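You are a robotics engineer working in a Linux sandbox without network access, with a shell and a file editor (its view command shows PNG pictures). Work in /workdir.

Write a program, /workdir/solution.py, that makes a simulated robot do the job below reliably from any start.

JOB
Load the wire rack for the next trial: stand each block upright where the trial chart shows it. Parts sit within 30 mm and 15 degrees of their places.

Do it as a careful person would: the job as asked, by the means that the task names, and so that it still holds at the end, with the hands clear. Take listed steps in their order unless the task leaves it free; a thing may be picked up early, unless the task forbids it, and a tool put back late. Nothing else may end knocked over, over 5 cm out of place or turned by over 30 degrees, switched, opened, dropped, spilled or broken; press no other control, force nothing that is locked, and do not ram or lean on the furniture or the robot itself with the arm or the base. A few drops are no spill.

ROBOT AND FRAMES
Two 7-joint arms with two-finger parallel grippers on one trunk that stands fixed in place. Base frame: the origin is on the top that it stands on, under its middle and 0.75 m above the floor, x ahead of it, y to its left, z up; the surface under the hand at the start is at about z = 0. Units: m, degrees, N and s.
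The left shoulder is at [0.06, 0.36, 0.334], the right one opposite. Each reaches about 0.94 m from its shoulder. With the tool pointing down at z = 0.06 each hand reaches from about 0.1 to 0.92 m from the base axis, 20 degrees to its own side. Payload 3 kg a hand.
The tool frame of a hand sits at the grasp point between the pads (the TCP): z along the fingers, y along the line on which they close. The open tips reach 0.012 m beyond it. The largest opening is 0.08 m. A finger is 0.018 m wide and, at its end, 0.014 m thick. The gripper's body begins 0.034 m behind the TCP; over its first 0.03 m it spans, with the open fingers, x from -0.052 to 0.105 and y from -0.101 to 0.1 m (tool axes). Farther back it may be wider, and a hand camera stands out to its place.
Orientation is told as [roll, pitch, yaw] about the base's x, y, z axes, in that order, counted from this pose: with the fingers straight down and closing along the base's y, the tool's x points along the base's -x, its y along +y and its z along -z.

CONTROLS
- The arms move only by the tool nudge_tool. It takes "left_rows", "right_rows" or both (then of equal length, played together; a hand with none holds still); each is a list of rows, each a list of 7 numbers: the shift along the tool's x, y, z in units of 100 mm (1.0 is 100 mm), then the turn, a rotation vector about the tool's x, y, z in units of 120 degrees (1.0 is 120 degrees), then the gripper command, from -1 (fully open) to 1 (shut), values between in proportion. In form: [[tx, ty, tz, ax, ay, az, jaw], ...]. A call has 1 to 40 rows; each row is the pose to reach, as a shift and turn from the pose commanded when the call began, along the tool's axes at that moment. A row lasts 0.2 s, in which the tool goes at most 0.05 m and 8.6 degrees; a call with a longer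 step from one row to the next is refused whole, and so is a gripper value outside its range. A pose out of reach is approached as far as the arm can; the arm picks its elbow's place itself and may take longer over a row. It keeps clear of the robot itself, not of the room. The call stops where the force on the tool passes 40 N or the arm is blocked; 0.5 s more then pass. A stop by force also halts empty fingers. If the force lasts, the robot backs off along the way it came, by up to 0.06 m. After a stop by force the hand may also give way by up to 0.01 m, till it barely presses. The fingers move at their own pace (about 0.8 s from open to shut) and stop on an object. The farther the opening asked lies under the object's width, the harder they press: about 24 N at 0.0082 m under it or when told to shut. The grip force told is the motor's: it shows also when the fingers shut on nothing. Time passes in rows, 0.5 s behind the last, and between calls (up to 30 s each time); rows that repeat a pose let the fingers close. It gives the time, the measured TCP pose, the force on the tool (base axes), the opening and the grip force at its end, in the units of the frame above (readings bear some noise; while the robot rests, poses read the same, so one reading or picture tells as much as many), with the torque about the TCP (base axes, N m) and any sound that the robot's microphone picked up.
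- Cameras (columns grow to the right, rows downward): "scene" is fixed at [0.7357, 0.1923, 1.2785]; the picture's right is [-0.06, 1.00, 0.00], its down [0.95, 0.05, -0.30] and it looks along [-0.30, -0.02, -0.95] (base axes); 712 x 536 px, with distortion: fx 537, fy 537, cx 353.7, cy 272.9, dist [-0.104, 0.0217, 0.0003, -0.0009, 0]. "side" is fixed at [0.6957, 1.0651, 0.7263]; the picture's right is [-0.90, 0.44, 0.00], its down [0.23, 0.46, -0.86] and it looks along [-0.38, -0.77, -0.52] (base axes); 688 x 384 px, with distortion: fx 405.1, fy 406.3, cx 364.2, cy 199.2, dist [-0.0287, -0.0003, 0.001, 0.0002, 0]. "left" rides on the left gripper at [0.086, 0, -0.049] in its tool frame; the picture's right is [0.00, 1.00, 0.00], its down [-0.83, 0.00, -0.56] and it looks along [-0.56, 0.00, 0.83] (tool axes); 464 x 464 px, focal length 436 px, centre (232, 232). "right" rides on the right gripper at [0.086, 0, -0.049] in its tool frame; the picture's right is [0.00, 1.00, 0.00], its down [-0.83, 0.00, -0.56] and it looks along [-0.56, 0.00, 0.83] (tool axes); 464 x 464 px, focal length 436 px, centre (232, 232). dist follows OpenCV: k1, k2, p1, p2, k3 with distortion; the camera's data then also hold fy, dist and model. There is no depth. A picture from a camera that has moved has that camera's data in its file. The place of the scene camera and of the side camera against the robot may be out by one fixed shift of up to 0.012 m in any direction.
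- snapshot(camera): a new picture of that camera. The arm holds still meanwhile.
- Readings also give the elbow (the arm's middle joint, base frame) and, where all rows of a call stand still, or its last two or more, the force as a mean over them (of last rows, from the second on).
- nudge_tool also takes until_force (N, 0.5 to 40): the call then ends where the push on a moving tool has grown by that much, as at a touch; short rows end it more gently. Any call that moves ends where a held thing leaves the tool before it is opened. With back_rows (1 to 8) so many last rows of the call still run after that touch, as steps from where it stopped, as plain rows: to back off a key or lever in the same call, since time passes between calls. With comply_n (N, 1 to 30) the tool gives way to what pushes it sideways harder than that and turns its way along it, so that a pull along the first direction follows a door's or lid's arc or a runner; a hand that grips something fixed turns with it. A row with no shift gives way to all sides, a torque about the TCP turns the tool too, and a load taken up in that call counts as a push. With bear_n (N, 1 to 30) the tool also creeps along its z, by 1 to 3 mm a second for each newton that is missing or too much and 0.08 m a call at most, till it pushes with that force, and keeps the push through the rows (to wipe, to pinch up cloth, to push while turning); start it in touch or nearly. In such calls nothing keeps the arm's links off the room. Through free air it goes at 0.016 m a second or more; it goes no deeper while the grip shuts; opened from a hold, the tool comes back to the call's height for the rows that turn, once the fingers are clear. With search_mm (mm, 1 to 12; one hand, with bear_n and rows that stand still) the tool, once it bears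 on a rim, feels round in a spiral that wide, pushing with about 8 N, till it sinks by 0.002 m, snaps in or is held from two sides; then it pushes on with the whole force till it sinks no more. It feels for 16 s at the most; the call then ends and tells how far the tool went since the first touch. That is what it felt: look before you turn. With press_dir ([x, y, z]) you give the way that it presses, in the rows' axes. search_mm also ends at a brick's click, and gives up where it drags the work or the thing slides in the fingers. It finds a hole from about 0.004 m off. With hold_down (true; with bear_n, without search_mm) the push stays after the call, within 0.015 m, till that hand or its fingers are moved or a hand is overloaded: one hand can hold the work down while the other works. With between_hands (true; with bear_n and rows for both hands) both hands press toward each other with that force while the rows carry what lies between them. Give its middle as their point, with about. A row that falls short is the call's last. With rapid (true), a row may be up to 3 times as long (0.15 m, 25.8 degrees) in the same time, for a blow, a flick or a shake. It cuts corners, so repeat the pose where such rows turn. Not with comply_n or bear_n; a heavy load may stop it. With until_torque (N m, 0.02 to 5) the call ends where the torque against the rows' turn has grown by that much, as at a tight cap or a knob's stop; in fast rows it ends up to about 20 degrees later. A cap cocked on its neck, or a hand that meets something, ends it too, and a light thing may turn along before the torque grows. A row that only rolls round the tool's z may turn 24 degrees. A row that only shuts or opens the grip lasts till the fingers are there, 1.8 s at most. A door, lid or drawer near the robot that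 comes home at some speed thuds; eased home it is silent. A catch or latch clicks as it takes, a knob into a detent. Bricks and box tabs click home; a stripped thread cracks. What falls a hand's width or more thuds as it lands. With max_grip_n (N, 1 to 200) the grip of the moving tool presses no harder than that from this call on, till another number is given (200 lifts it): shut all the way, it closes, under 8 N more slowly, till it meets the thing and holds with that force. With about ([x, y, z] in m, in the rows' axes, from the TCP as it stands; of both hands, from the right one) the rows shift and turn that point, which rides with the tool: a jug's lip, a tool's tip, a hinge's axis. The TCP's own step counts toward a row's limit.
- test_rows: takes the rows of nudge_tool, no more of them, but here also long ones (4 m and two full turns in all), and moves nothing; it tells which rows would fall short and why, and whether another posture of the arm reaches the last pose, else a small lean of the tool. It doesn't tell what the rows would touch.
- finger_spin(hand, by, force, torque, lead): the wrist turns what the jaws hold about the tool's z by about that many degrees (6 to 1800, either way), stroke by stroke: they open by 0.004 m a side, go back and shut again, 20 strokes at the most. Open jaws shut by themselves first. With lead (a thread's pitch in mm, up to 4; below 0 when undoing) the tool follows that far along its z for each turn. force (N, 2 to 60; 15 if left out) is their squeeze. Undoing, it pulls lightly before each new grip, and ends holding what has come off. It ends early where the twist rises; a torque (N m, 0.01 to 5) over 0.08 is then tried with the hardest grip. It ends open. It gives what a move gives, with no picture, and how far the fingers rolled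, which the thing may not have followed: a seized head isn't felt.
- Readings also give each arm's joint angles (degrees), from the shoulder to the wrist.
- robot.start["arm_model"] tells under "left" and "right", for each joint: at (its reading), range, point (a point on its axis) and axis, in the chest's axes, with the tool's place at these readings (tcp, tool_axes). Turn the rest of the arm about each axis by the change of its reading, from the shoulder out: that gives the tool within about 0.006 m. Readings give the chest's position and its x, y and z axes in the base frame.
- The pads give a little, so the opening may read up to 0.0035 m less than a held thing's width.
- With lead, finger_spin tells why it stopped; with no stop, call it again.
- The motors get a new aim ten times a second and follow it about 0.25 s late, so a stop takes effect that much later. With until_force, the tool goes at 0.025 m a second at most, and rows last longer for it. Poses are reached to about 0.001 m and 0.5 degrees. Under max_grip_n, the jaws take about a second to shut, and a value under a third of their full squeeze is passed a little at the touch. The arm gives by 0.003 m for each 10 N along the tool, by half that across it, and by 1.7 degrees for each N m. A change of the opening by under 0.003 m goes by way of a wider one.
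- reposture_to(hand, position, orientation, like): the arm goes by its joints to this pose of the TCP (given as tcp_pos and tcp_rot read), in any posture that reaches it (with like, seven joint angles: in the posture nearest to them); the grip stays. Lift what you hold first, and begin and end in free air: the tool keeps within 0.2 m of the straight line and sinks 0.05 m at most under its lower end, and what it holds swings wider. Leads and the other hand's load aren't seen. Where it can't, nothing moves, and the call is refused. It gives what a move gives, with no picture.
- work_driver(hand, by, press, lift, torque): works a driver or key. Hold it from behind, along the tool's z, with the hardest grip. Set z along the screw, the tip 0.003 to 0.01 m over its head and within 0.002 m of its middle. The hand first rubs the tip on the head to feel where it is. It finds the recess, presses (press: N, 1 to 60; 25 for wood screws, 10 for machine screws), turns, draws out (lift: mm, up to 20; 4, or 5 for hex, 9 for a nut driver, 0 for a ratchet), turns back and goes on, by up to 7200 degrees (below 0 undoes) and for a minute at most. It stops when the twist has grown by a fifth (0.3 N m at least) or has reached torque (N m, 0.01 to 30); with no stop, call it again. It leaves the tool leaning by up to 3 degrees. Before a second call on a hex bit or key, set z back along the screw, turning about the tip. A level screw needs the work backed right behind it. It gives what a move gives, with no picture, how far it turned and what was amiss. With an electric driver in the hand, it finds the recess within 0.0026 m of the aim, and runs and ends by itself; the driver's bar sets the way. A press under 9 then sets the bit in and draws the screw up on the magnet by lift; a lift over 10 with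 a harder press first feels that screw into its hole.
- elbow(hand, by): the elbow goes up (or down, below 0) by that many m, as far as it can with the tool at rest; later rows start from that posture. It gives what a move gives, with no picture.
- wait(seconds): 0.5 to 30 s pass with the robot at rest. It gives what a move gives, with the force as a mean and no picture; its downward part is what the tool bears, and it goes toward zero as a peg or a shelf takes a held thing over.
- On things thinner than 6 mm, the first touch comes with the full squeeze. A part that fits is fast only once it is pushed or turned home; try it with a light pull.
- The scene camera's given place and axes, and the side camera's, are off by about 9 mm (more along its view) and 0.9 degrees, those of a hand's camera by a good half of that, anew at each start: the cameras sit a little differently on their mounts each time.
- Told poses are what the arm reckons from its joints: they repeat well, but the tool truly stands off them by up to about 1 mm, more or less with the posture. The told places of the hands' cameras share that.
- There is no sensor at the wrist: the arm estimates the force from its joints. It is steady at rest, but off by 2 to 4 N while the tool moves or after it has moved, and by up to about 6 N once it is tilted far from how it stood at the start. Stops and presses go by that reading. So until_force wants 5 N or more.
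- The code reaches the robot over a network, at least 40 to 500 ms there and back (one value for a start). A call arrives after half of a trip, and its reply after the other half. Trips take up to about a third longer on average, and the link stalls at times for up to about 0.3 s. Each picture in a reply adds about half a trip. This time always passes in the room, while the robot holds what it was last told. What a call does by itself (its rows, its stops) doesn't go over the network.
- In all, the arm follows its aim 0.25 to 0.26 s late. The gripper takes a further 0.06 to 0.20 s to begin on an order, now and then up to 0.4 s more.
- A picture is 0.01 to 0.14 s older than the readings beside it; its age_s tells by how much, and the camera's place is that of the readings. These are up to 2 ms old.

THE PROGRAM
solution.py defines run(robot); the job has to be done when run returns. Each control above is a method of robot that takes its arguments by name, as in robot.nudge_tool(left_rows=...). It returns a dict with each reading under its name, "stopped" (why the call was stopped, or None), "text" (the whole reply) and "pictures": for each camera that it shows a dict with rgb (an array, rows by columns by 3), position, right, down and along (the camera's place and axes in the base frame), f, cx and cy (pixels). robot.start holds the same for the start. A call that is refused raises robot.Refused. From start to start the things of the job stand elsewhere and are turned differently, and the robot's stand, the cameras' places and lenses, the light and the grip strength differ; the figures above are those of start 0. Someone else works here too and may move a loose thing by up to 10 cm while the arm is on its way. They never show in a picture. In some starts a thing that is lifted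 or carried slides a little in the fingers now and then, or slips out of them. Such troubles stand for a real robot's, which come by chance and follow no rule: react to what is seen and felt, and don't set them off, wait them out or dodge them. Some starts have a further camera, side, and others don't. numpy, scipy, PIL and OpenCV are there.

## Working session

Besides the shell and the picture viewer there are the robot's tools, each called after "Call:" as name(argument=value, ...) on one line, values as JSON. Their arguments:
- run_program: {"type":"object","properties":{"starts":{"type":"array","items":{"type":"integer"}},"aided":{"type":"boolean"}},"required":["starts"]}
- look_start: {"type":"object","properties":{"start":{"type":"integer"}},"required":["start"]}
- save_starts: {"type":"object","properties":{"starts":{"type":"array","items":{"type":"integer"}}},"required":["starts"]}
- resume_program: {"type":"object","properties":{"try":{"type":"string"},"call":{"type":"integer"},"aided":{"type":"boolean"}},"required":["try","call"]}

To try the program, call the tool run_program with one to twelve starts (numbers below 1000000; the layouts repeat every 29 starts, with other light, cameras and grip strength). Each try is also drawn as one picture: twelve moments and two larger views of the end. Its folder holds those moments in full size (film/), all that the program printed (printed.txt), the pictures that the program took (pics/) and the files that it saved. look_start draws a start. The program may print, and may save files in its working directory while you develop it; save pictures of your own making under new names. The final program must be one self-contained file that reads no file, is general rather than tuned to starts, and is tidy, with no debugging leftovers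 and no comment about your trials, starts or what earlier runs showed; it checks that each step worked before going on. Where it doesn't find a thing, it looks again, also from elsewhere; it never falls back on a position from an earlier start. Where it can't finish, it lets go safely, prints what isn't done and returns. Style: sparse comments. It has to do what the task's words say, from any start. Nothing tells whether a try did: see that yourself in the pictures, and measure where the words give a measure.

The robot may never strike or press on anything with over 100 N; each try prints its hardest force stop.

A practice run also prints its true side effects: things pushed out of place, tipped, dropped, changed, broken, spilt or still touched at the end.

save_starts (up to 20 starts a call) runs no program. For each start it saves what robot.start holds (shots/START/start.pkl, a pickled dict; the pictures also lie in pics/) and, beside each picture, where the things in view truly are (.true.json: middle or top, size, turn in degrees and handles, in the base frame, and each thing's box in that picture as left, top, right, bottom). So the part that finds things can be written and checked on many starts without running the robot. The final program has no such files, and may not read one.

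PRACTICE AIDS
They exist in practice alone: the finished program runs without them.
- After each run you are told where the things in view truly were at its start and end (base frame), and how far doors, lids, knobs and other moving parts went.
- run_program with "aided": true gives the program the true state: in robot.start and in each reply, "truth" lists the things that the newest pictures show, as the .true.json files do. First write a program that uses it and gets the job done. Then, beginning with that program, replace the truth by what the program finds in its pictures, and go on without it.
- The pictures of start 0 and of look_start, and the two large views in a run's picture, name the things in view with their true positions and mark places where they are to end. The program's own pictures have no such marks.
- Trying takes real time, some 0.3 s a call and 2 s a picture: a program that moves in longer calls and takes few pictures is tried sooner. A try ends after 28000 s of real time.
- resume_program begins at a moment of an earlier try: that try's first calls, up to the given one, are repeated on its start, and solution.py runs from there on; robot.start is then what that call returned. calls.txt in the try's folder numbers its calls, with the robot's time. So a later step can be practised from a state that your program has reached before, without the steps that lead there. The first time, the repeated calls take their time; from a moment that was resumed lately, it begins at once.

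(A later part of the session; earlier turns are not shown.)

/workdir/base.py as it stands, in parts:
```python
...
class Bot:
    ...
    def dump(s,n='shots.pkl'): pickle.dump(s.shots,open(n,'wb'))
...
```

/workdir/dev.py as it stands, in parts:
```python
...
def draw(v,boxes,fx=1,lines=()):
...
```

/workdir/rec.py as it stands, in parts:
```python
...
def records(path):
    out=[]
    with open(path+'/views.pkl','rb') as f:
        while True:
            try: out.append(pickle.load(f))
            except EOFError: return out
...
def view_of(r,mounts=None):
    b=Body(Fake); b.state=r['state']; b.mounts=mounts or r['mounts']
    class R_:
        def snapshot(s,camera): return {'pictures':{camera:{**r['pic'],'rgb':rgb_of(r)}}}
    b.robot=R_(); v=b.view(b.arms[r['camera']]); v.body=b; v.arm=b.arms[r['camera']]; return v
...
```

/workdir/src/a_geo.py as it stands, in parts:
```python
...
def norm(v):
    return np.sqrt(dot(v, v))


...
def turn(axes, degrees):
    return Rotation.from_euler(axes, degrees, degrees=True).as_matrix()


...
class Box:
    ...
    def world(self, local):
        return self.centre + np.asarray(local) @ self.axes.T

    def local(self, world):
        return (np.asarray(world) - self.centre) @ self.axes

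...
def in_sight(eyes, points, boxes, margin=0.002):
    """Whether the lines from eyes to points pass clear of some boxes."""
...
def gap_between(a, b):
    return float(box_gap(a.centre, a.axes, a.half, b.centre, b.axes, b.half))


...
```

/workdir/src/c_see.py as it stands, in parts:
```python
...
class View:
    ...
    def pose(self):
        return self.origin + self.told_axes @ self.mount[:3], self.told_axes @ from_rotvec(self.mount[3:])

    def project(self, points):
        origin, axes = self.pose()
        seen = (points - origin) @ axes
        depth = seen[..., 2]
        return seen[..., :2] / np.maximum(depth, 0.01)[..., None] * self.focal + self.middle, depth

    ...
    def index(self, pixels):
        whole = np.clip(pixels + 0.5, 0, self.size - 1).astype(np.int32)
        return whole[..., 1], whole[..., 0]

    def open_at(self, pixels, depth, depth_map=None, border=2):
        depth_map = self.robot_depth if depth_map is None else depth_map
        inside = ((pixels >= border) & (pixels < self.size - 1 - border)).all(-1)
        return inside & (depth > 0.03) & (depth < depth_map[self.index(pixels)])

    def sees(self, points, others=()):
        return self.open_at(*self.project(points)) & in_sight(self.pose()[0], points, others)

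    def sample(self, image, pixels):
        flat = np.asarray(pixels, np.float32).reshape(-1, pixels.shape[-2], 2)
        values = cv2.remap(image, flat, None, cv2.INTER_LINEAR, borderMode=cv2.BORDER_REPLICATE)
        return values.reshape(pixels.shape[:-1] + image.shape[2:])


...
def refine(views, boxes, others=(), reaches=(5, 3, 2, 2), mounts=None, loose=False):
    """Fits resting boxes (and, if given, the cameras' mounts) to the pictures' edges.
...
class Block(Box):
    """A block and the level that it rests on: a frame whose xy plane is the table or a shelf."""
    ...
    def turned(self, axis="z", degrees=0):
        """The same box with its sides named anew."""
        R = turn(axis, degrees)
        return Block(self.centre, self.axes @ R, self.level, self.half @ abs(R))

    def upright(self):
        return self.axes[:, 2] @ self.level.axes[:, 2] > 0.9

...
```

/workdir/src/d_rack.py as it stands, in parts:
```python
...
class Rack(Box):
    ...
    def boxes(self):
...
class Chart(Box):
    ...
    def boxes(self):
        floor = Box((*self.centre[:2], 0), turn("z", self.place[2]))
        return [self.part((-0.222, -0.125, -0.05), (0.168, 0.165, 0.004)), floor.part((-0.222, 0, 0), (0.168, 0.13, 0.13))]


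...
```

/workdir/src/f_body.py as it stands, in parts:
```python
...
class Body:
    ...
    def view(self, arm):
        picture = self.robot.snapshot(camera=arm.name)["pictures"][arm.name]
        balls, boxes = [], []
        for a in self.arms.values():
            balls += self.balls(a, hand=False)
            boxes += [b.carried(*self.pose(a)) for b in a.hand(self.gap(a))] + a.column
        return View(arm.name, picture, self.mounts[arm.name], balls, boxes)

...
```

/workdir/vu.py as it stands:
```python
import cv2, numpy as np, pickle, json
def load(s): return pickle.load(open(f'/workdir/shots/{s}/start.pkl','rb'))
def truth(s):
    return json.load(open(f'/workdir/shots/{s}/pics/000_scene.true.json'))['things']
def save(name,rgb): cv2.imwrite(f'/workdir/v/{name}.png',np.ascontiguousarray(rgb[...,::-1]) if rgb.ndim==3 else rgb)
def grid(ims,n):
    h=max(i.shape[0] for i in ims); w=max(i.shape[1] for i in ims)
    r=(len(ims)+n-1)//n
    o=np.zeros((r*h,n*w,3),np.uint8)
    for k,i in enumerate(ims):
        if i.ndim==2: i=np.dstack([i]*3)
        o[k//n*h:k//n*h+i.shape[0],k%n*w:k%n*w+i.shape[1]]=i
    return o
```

```bash
cd /workdir; cat > src/d_read.py <<'E'
# ---------------------------------------------------------------- reading colours and numbers

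SHARP_ENOUGH = 0.9
NUMBER_LIKE = 0.55


class Panel:
    """A flat field with a mark on it, and the sharpest picture of it so far (a pixel to the millimetre)."""

    def __init__(self, width, height):
        x, y = np.meshgrid(np.arange(-width, width, 0.0005), np.arange(height, -height, -0.0005))
        self.points = np.dstack([x, y, 0 * x])
        self.sharpness, self.image = 0, None

    def sharpness_from(self, frame, eyes, focal, others):
        """Pixels to the millimetre that a camera would get."""
        seen = frame.local(eyes)
        free = in_sight(eyes[..., None, :], frame.world(self.points[::12, ::12].reshape(-1, 3)), others).all(-1)
        return free * np.maximum(focal * seen[..., 2] / dot(seen, seen) / 1000, 0)

    def study(self, frame, view, others):
        sharpness = self.sharpness_from(frame, view.pose()[0], view.focal[0], others)
        if sharpness > self.sharpness:
            pixels, depth = view.project(frame.world(self.points))
            if view.open_at(pixels, depth).all():
                self.sharpness, self.image = sharpness, cv2.pyrDown(view.sample(view.rgb, pixels))


def side_frames(block):
    """A frame on each long side of a block, the first on its -x side."""
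    return [Box(side.world((-side.half[0], 0, 0)), side.axes @ turn("xz", (90, -90)))
            for side in (block.turned("z", 90 * k) for k in range(4))]


def tint(panels):
    """The colour of a surface, with little weight on its lightness and gloss."""
    rgb = np.median([np.percentile(p.image.reshape(-1, 3), 35, axis=0) for p in panels if p.sharpness], 0)
    return np.r_[(rgb - rgb.mean()) / (rgb.mean() + 15), 0.25 * np.log(rgb.max() + 15)]


def strokes(ink, sign):
    """The direction and strength of the dark (sign 1) or light (-1) lines in a picture."""
    ink = sign * cv2.GaussianBlur(ink.astype(np.float32), (0, 0), 0.9)
    xx, yy, xy = (cv2.Sobel(ink, cv2.CV_32F, *d) for d in ((2, 0), (0, 2), (1, 1)))
    lopsided = np.hypot(xx - yy, 2 * xy) + 1e-9
    field = np.dstack([xx - yy, 2 * xy, lopsided]) * np.clip((xx + yy) / lopsided, 0, 1)[..., None]
    return cv2.GaussianBlur(field, (0, 0), 1.5)


class Label:
    """What a tile of the chart asks for: a colour and, unless it bears a word, a number."""
    SIZE = (24, 40)

    def __init__(self, tile):
        self.tint = tint([tile])
        ink = norm(tile.image - np.median(tile.image, (0, 1)))
        _, parts, stats, middles = cv2.connectedComponentsWithStats((ink > np.percentile(ink, 95) / 2).astype(np.uint8))
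        inner = (stats[:, 4] >= 4) & (norm(middles - np.array(ink.shape[::-1]) / 2) < 12.5)
        glyph = (inner[parts] & (parts > 0)).astype(np.uint8)
        x, y, w, h = cv2.boundingRect(glyph)
        glyph = cv2.GaussianBlur(np.pad(glyph[y:y + h, x:x + w], 24).astype(np.float32), (0, 0), 1.6)
        self.shapes = []
        for wide, tall in itertools.product((0.7, 0.9), (0.85, 1, 1.2, 1.4)) if w < 1.3 * h else ():
            sized = cv2.resize(glyph, None, fx=wide, fy=tall)
            self.shapes.append(strokes(cv2.getRectSubPix(sized, self.SIZE, np.array(sized.shape[::-1]) / 2), -1))

    def match(self, side, flipped=False):
        """How much like the number the mark on a block's side is, and that mark's strokes."""
        if not self.shapes or side.sharpness < 0.5:
            return (0 if self.shapes else NUMBER_LIKE), None
        image = np.rot90(side.image, 2 * flipped).astype(np.uint8)
        ink = ((image + 25.0) / (cv2.medianBlur(image, 7) + 25.0)).mean(-1)
        found = []
        for field, shape in itertools.product((strokes(ink, 1), strokes(ink, -1)), self.shapes):
            _, score, _, (x, y) = cv2.minMaxLoc(cv2.matchTemplate(field, shape, cv2.TM_CCOEFF_NORMED))
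            found.append((score, field[y:y + self.SIZE[1], x:x + self.SIZE[0]]))
        return max(found, key=lambda f: f[0])

    def likeness(self, sides, flipped=False):
        return np.array([self.match(side, flipped)[0] for side in sides])

    def mismatch(self, block):
        colour = self.tint - tint(block.sides)
        return colour @ colour - max(self.likeness(block.sides, flipped).max() for flipped in {False, not block.upright()})

    def learn(self, sides):
        """From now on expects the number as it is written on these sides."""
        score, shape = max(map(self.match, sides), key=lambda f: f[0])
        if score > NUMBER_LIKE:
            self.shapes = [shape]
E
cat > t31.py <<'E'
from dev import *
D=pickle.load(open('labels.pkl','rb'))
np.set_printoptions(precision=2)
def P(s,im):
    p=Panel(.01,.01); p.sharpness=s; p.image=im; return p
L0=None; pos=[];neg=[];fl=[]
for tiles,S in D:
    L=[Label(P(1,t)) for t in tiles]; B=[]
    for k in range(12):
        b=Block((0,0,0),np.eye(3),TABLE); b.sides=[P(*x) for x in S[k]]; B.append(b)
    C=np.array([[l.mismatch(b) for l in L] for b in B]); r,c=linear_sum_assignment(C); best=C[r,c].sum(); sec=[]
    for k in range(12):
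        C2=C.copy(); C2[k,k]=9; r2,c2=linear_sum_assignment(C2); sec.append(C2[r2,c2].sum()-best)
    print((c==np.arange(12)).all(),np.array(sec),C.diagonal().max().round(2),[len(l.shapes)>0 for l in L].count(True))
    for l,b in zip(L,B): l.learn(b.sides)
    if L0:
        fl.append([l.likeness(b.sides).max()-l.likeness(b.sides,True).max() for l,b in zip(L0,B)])
    for l,b in zip(L,B):
        if l.shapes: pos+=[(round(x,2),round(float(s.sharpness),1)) for x,s in zip(l.likeness(b.sides).tolist(),b.sides) if s.sharpness>=0.5 and x<0.99]
    L0=L
print(np.array(fl)); print(sorted(pos))
E
python t31.py
```

```text
True [0.58 0.8  0.57 0.44 0.45 0.65 0.45 0.57 0.44 0.5  0.62 0.5 ] -0.48 9
True [0.53 0.47 0.53 0.48 0.53 0.53 0.53 0.53 0.47 0.32 0.47 0.32] -0.4 9
True [0.53 0.84 0.53 0.46 0.52 0.64 0.52 0.53 0.45 0.36 0.45 0.36] -0.52 9
True [0.61 0.68 0.59 0.41 0.41 0.61 0.41 0.59 0.41 0.43 0.46 0.43] -0.49 9
True [0.62 0.71 0.54 0.42 0.5  0.69 0.5  0.54 0.42 0.41 0.45 0.41] -0.4 9
True [0.54 0.74 0.6  0.45 0.43 0.55 0.43 0.6  0.45 0.4  0.45 0.4 ] -0.42 9
True [0.54 0.78 0.53 0.49 0.54 0.54 0.54 0.53 0.4  0.5  0.4  0.5 ] -0.5 9
[[0.23 0.35 0.5  0.16 0.29 0.   0.41 0.   0.51 0.62 0.02 0.  ]
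 [0.19 0.34 0.48 0.16 0.27 0.   0.41 0.   0.52 0.63 0.02 0.  ]
 [0.19 0.35 0.51 0.12 0.25 0.   0.38 0.   0.55 0.66 0.01 0.  ]
 [0.23 0.42 0.48 0.13 0.25 0.   0.36 0.   0.53 0.61 0.02 0.  ]
 [0.26 0.42 0.41 0.16 0.26 0.   0.41 0.   0.49 0.65 0.01 0.  ]
 [0.23 0.47 0.51 0.17 0.26 0.   0.4  0.   0.49 0.64 0.01 0.  ]]
[(0.08, 1.4), (0.1, 1.7), (0.13, 0.9), (0.14, 1.1), (0.14, 1.2), (0.14, 1.4), (0.16, 1.1), (0.16, 1.4), (0.17, 1.7), (0.17, 1.7), (0.19, 0.9), (0.19, 0.9), (0.19, 1.4), (0.19, 1.4), (0.22, 0.6), (0.22, 1.1), (0.22, 1.1), (0.22, 1.1), (0.23, 1.1), (0.24, 1.0), (0.24, 1.1), (0.24, 1.2), (0.24, 1.2), (0.26, 1.1), (0.26, 1.3), (0.27, 2.0), (0.28, 0.9), (0.3, 1.1), (0.31, 1.3), (0.34, 1.0), (0.34, 1.2), (0.81, 1.2), (0.9, 0.8), (0.91, 0.5), (0.92, 0.7), (0.92, 1.2), (0.93, 1.2), (0.95, 1.0), (0.95, 1.1), (0.95, 1.1), (0.95, 1.1), (0.95, 1.4), (0.95, 1.4), (0.95, 1.6), (0.96, 1.0), (0.97, 0.8), (0.97, 0.9), (0.97, 0.9), (0.97, 1.1), (0.97, 1.1), (0.97, 1.1), (0.97, 1.6), (0.98, 0.7), (0.98, 1.1), (0.98, 1.1), (0.98, 1.1), (0.98, 1.2), (0.98, 1.2), (0.98, 1.3), (0.98, 1.4), (0.98, 1.4), (0.98, 1.4), (0.98, 1.5), (0.98, 1.5), (0.98, 1.5), (0.99, 1.0), (0.99, 1.2), (0.99, 1.3), (0.99, 1.3), (0.99, 1.6), (0.99, 1.8)]
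```

```bash
cd /workdir; cat > t33.py <<'E'
from rec import *
out=[]
for run in sorted(glob.glob('runs/008*')):
    R=records(run); rack=Rack(*R[-1]['rack']); chart=Chart(*R[-1]['chart'])
    for r in R:
        if r['tag'] not in('before','round','after'): continue
        v=view_of(r); B=[]; p,_=v.body.pose(v.arm)
        for c,a,h,slot in r['blocks']:
            lv=TABLE if c[2]<0.066 and abs(a[2,2])>0.9995 else min(rack.shelves,key=lambda s:abs(s.local(c)[2]-0.05)); b=Block(c,a,lv,h); B.append(b)
        T=np.array([t['centre'] for t in r['truth'] if t['name']=='block']); focus=min(B,key=lambda b:norm(b.centre-p))
        for b in B:
            for off in (0,1):
                t=b.turned()
                if off: t.centre=t.centre+t.level.axes@turn('z',RANDOM.uniform(0,360))@(RANDOM.uniform(0.015,0.1),0,0)
                c0=t.centre.copy()
                f,s=refine([v],[t],[o for o in B if o is not b]+rack.boxes()+chart.boxes()[1:],(6,4,3,2,2))
                if s[0]>0.1: out.append((run[5:],r['n'],r['tag'],b is focus,off,s[0],f[0],norm(t.centre-c0)*1000,norm(T-c0).min()*1000,norm(T-t.centre).min()*1000,norm(c0-v.origin)))
pickle.dump(out,open('t33.pkl','wb'))
E
python t33.py; cat > t34.py <<'E'
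from dev import *
out=pickle.load(open('t33.pkl','rb')); np.set_printoptions(precision=2)
pc=lambda x:np.percentile(x,[0,5,50,95,100])
for tag in('before','round','after'):
  for foc in(True,False):
    for off in(0,1):
        A=np.array([o[5:] for o in out if o[2]==tag and o[3]==foc and o[4]==off and (off or o[8]<12) and (foc or o[5]>0.4)])
        if len(A): print(tag,foc,off,len(A),'shown',pc(A[:,0]),'found',pc(A[:,1]),*(('err0',pc(A[:,3])[2:],'err',pc(A[:,4])[2:]) if not off else()))
for o in out:
    if not o[4] and (o[5]>0.3 and o[6]<0.55 or o[8]>12): print(o[:4],np.array(o[5:]))
E
python t34.py
```

```text
Traceback (most recent call last):
  File "/workdir/t33.py", line 4, in <module>
    R=records(run); rack=Rack(*R[-1]['rack']); chart=Chart(*R[-1]['chart'])
                                                            ~~~~~^^^^^^^^^
KeyError: 'chart'
Traceback (most recent call last):
  File "/workdir/t34.py", line 2, in <module>
    out=pickle.load(open('t33.pkl','rb')); np.set_printoptions(precision=2)
                    ~~~~^^^^^^^^^^^^^^^^
FileNotFoundError: [Errno 2] No such file or directory: 't33.pkl'
```

```bash
cd /workdir; sed -i "s/; chart=Chart(\*R\[-1\]\['chart'\])//; s/+chart.boxes()\[1:\]//" t33.py; python t33.py; python t34.py
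```

```text
before True 0 37 shown [0.37 0.92 1.06 1.06 1.06] found [0.6  0.65 0.88 0.99 1.  ] err0 [2.2  5.98 9.58] err [2.65 5.21 6.94]
before True 1 41 shown [0.25 0.45 0.95 1.06 1.06] found [0.21 0.26 0.43 0.67 0.78]
before False 0 34 shown [0.42 0.48 0.8  1.06 1.06] found [0.47 0.62 0.92 0.98 0.99] err0 [2.1  5.01 9.37] err [ 4.04  8.6  20.43]
before False 1 47 shown [0.45 0.46 0.76 1.06 1.06] found [0.19 0.21 0.4  0.59 0.62]
round True 0 35 shown [0.15 0.19 0.4  0.5  0.6 ] found [0.48 0.62 0.84 0.9  0.93] err0 [2.83 6.04 7.13] err [2.65 6.41 9.73]
round True 1 31 shown [0.17 0.21 0.39 0.65 0.95] found [0.26 0.31 0.54 0.72 0.76]
round False 0 7 shown [0.42 0.43 0.95 0.95 0.95] found [0.22 0.25 0.49 0.94 0.97] err0 [2.91 3.75 3.75] err [ 6.89 27.55 30.48]
round False 1 7 shown [0.42 0.44 0.8  0.95 0.95] found [0.29 0.31 0.43 0.54 0.55]
after True 0 24 shown [0.69 0.71 0.88 1.06 1.06] found [0.67 0.71 0.89 0.98 0.99] err0 [3.74 6.76 7.58] err [3.74 6.54 7.03]
after True 1 30 shown [0.15 0.28 0.85 1.06 1.06] found [0.17 0.22 0.5  0.67 0.75]
after False 0 25 shown [0.4  0.41 0.72 1.06 1.06] found [0.57 0.64 0.88 0.97 0.97] err0 [2.4  6.81 9.37] err [5.01 9.27 9.8 ]
after False 1 39 shown [0.43 0.44 0.66 1.06 1.06] found [0.15 0.19 0.46 0.68 0.77]
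('008_start0', 54, 'round', False) [0.42 0.49 4.16 3.75 4.85 0.85]
('008_start0', 99, 'round', False) [ 0.5   0.22 11.32  2.91 11.59  0.69]
('008_start0', 99, 'round', False) [0.95 0.32 3.54 3.3  4.14 0.6 ]
('008_start0', 126, 'before', False) [  0.49   0.5    4.3  166.94 170.68   0.64]
('008_start0', 129, 'round', False) [0.95 0.39 2.9  1.95 4.28 0.35]
('008_start0', 129, 'round', False) [  0.4    0.65   1.44 166.94 167.32   0.51]
('008_start0', 179, 'after', False) [ 0.3   0.17  1.72 93.89 94.74  0.35]
('008_start0', 182, 'before', False) [ 0.71  0.41  7.8  93.89 92.65  0.39]
('008_start0', 240, 'after', False) [ 0.76  0.34  8.14 93.89 92.16  0.33]
('008_start0', 371, 'round', True) [0.35 0.48 1.48 1.6  1.22 0.1 ]
('008_start0', 385, 'after', False) [ 0.18  0.51  1.43 90.39 90.04  0.35]
('008_start11', 81, 'after', False) [ 0.2   0.86  4.69 72.65 73.34  0.24]
('008_start11', 115, 'round', False) [ 0.95  0.54 29.01  1.84 30.48  0.58]
('008_start13', 32, 'before', False) [0.39 0.47 3.87 1.03 2.85 0.26]
('008_start13', 119, 'round', True) [ 0.6   0.51  2.41 69.11 70.12  0.13]
('008_start13', 135, 'after', False) [  0.76   0.49   8.55 172.28 165.63   0.33]
('008_start13', 143, 'before', False) [  0.61   0.56   6.83 222.71 215.91   0.43]
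('008_start3', 30, 'before', False) [0.49 0.55 5.7  1.22 6.02 0.83]
('008_start3', 30, 'before', False) [  0.45   0.55   1.39 355.11 354.25   0.36]
('008_start3', 30, 'before', True) [  0.76   0.61   1.37 295.42 294.47   0.3 ]
('008_start3', 33, 'round', True) [  0.2    0.58   2.61 296.3  298.61   0.1 ]
('008_start3', 46, 'after', True) [  0.27   0.19   1.59 355.11 356.14   0.27]
('008_start3', 46, 'after', False) [  0.55   0.48   1.5  289.65 289.47   0.31]
('008_start3', 49, 'before', False) [  0.91   0.43   1.91 177.25 177.56   0.4 ]
('008_start3', 73, 'before', False) [1.06 0.47 4.39 9.37 9.04 0.33]
('008_start3', 91, 'after', False) [  0.4    0.61   4.13 193.45 190.15   0.31]
('008_start3', 91, 'after', False) [  0.35   0.5    8.27 288.57 292.02   0.68]
('008_start3', 91, 'after', False) [  0.12   0.44   2.42 280.96 280.25   0.48]
('008_start3', 96, 'before', False) [  0.71   0.35  42.88 122.82  96.47   0.41]
('008_start3', 112, 'after', False) [ 0.76  0.59  2.51 94.85 94.2   0.27]
('008_start3', 112, 'after', False) [  0.2    0.59   4.94 226.21 228.08   0.45]
('008_start3', 118, 'before', False) [  0.89   0.61  10.39 288.57 294.99   0.67]
('008_start3', 121, 'round', False) [  0.5    0.39   3.14 288.57 285.94   0.54]
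('008_start3', 144, 'before', True) [ 0.76  0.55  1.18 94.85 95.97  0.27]
('008_start3', 144, 'before', False) [  0.3    0.59   2.6  154.27 155.99   0.68]
('008_start3', 147, 'round', True) [ 0.3   0.75  1.89 90.82 91.22  0.12]
('008_start3', 161, 'after', True) [  0.95   0.31   0.53 144.31 144.31   0.27]
('008_start3', 220, 'before', False) [  0.95   0.2    2.35 154.27 156.01   0.51]
('008_start3', 236, 'after', False) [  0.95   0.19   2.9  154.27 153.04   0.48]
('008_start3', 277, 'after', False) [  0.67   0.58   3.22 154.27 151.25   0.6 ]
('008_start3', 277, 'after', False) [  0.76   0.35   1.25 143.39 144.62   0.46]
('008_start3', 280, 'before', False) [  1.06   0.39   1.51 143.39 143.04   0.28]
('008_start3', 283, 'round', True) [  0.4    0.39   2.92 143.39 143.     0.11]
('008_start3', 296, 'after', False) [  0.4    0.43   0.5  154.27 154.4    0.43]
('008_start3', 296, 'after', True) [  0.95   0.36   1.36 134.59 134.44   0.28]
('008_start3', 317, 'after', True) [ 1.06  0.76  3.94 28.69 31.19  0.28]
('008_start3', 343, 'before', False) [  0.3    0.5    2.12 154.27 153.81   0.41]
('008_start3', 343, 'before', True) [  1.06   0.26   2.35 135.43 136.5    0.3 ]
('008_start3', 346, 'round', True) [  0.35   0.33   2.86 135.43 137.11   0.11]
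('008_start3', 360, 'after', False) [ 0.67  0.52  1.91 31.   29.93  0.37]
('008_start3', 360, 'after', True) [  1.06   0.18   0.8  157.19 157.06   0.23]
('008_start3', 366, 'before', True) [ 1.06  0.49  2.61 31.   31.88  0.29]
```

```bash
cd /workdir; cat > t33.py <<'E'
from rec import *
out=[]
def face_stats(v,t,others):
    g=np.linspace(-0.8,0.8,7); pts=[]; eye=t.local(v.pose()[0])
    for k in range(3):
        if abs(eye[k])>t.half[k]+0.25*norm(eye):
            q=np.array([np.roll((np.sign(eye[k]),a,b),k) for a in g for b in g]); pts.append(t.world(q*t.half))
    if not pts: return None
    pts=np.vstack(pts); ok=v.sees(pts,others); px=v.project(pts[ok])[0]
    return v.rgb[v.index(px)],v.grain[v.index(px)][:,2]
for run in sorted(glob.glob('runs/008*')):
    R=records(run); rack=Rack(*R[-1]['rack'])
    for r in R:
        if r['tag'] not in('before','round','after'): continue
        v=view_of(r); B=[]; p,_=v.body.pose(v.arm)
        T=np.array([t['centre'] for t in r['truth'] if t['name']=='block'])
        for c,a,h,slot in r['blocks']:
            lv=TABLE if c[2]<0.066 and abs(a[2,2])>0.9995 else min(rack.shelves,key=lambda s:abs(s.local(c)[2]-0.05)); b=Block(c,a,lv,h); b.slot=slot; B.append(b)
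        focus=min(B,key=lambda b:norm(b.centre-p))
        for b in B:
            if norm(T-b.centre).min()>0.012 or norm(b.centre-v.origin)>0.42: continue
            for off in (0,1,1):
                t=b.turned()
                if off: t.centre=t.centre+t.level.axes@turn('z',RANDOM.uniform(0,360))@(RANDOM.uniform(0.015,0.1),0,0)
                c0=t.centre.copy(); O=[o for o in B if o is not b]+rack.boxes()
                if off and min(gap_between(t,o) for o in B if o is not b)<0: continue
                f,s=refine([v],[t],O,(6,4,3,2,2))
                if s[0]>0.3 and (not off or norm(t.centre-b.centre)>0.01): out.append(dict(run=run[5:],n=r['n'],tag=r['tag'],foc=b is focus,off=off,shown=s[0],found=f[0],slot=b.slot,fs=face_stats(v,t,O),im=cv2.resize(draw(v,[t]),(232,232),interpolation=cv2.INTER_AREA)[::-1,::-1]))
pickle.dump(out,open('t33.pkl','wb'))
lo=sorted((o for o in out if not o['off']),key=lambda o:o['found'])[:16]; hi=sorted((o for o in out if o['off']),key=lambda o:-o['found'])[:16]
save('a',grid([cv2.putText(o['im'].copy(),f"{o['found']:.2f} {o['shown']:.2f}",(3,15),0,0.5,(0,255,0),1) for o in lo+hi],8))
E
python t33.py
```

```text
(no output)
```

View /workdir/v/a.png

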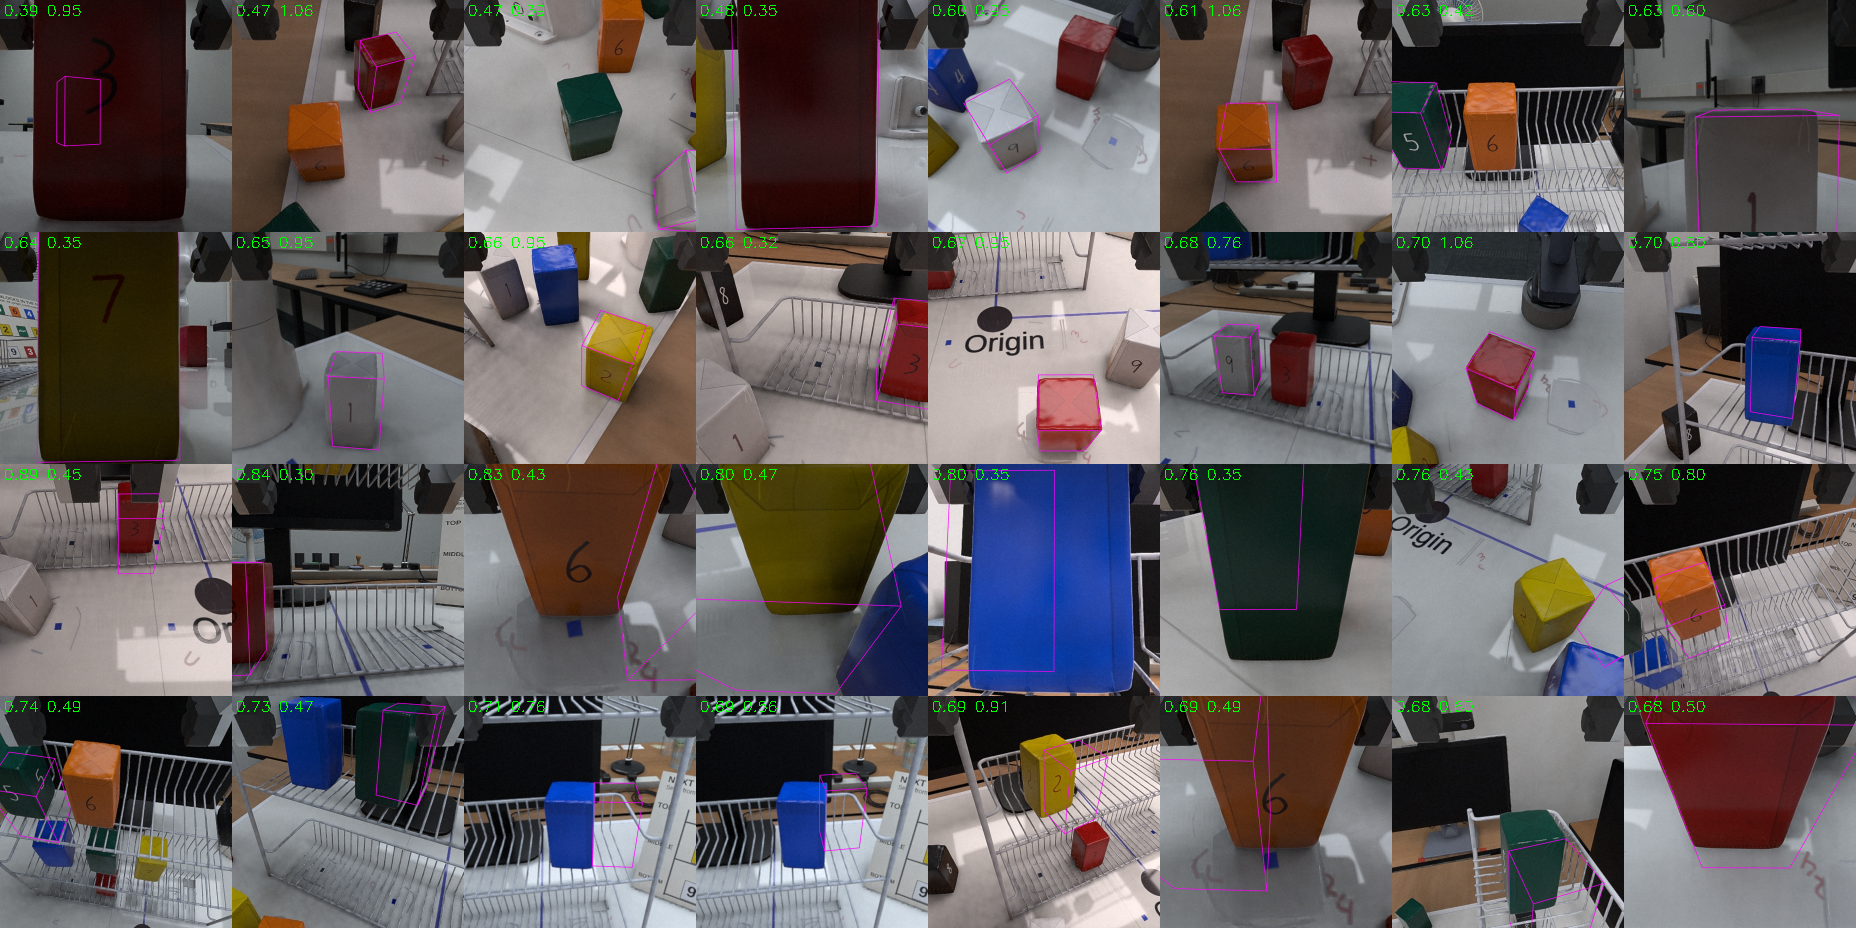

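```bash
cd /workdir; cat > t34.py <<'E'
from dev import *
out=pickle.load(open('t33.pkl','rb')); np.set_printoptions(precision=2)
D=pickle.load(open('labels.pkl','rb'))
def P(s,im):
    p=Panel(.01,.01); p.sharpness=s; p.image=im; return p
TT=[np.mean([tint([P(*x) for x in S[k]]) for _,S in D],0) for k in range(12)]
pc=lambda x:np.percentile(x,[0,2,10,50,90,98,100])
for off in (0,1):
    A=[]
    for o in out:
        if o['off']==off and o['fs'] is not None and len(o['fs'][0])>15 and o['tag']!='round' and o['run']!='008_start3' and o['shown']>0.5:
            rgb,g=o['fs']; m=rgb.mean(1,keepdims=True); t=np.c_[(rgb-m)/(m+15),0.25*np.log(rgb.max(1)+15)]
            d=norm(t-TT[o['slot']]); 
            A.append((o['found'],g.mean(),(d<0.35).mean(),(d<0.5).mean(),o['found']-0.5*g.mean(),o['found']*(d<0.5).mean()))
    A=np.array(A); print(off,len(A))
    for n,c in zip('found rough col.35 col.5 f-r f*c'.split(),A.T): print('  ',n,pc(c))
E
python t34.py
```

```text
0 74
   found [0.6  0.66 0.77 0.91 0.98 0.99 1.  ]
   rough [0.25 0.32 0.36 0.71 0.81 0.84 0.85]
   col.35 [0.   0.15 0.54 0.94 1.   1.   1.  ]
   col.5 [0.   0.62 0.8  1.   1.   1.   1.  ]
   f-r [0.33 0.34 0.44 0.57 0.7  0.78 0.81]
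   f*c [0.   0.53 0.68 0.88 0.97 0.99 1.  ]
1 127
   found [0.13 0.16 0.23 0.41 0.62 0.68 0.71]
   rough [0.16 0.22 0.29 0.52 0.71 0.77 0.82]
   col.35 [0.   0.   0.   0.33 0.89 1.   1.  ]
   col.5 [0.   0.   0.   0.49 1.   1.   1.  ]
   f-r [-0.09 -0.03  0.02  0.15  0.3   0.45  0.45]
   f*c [0.   0.   0.   0.19 0.48 0.65 0.67]
```

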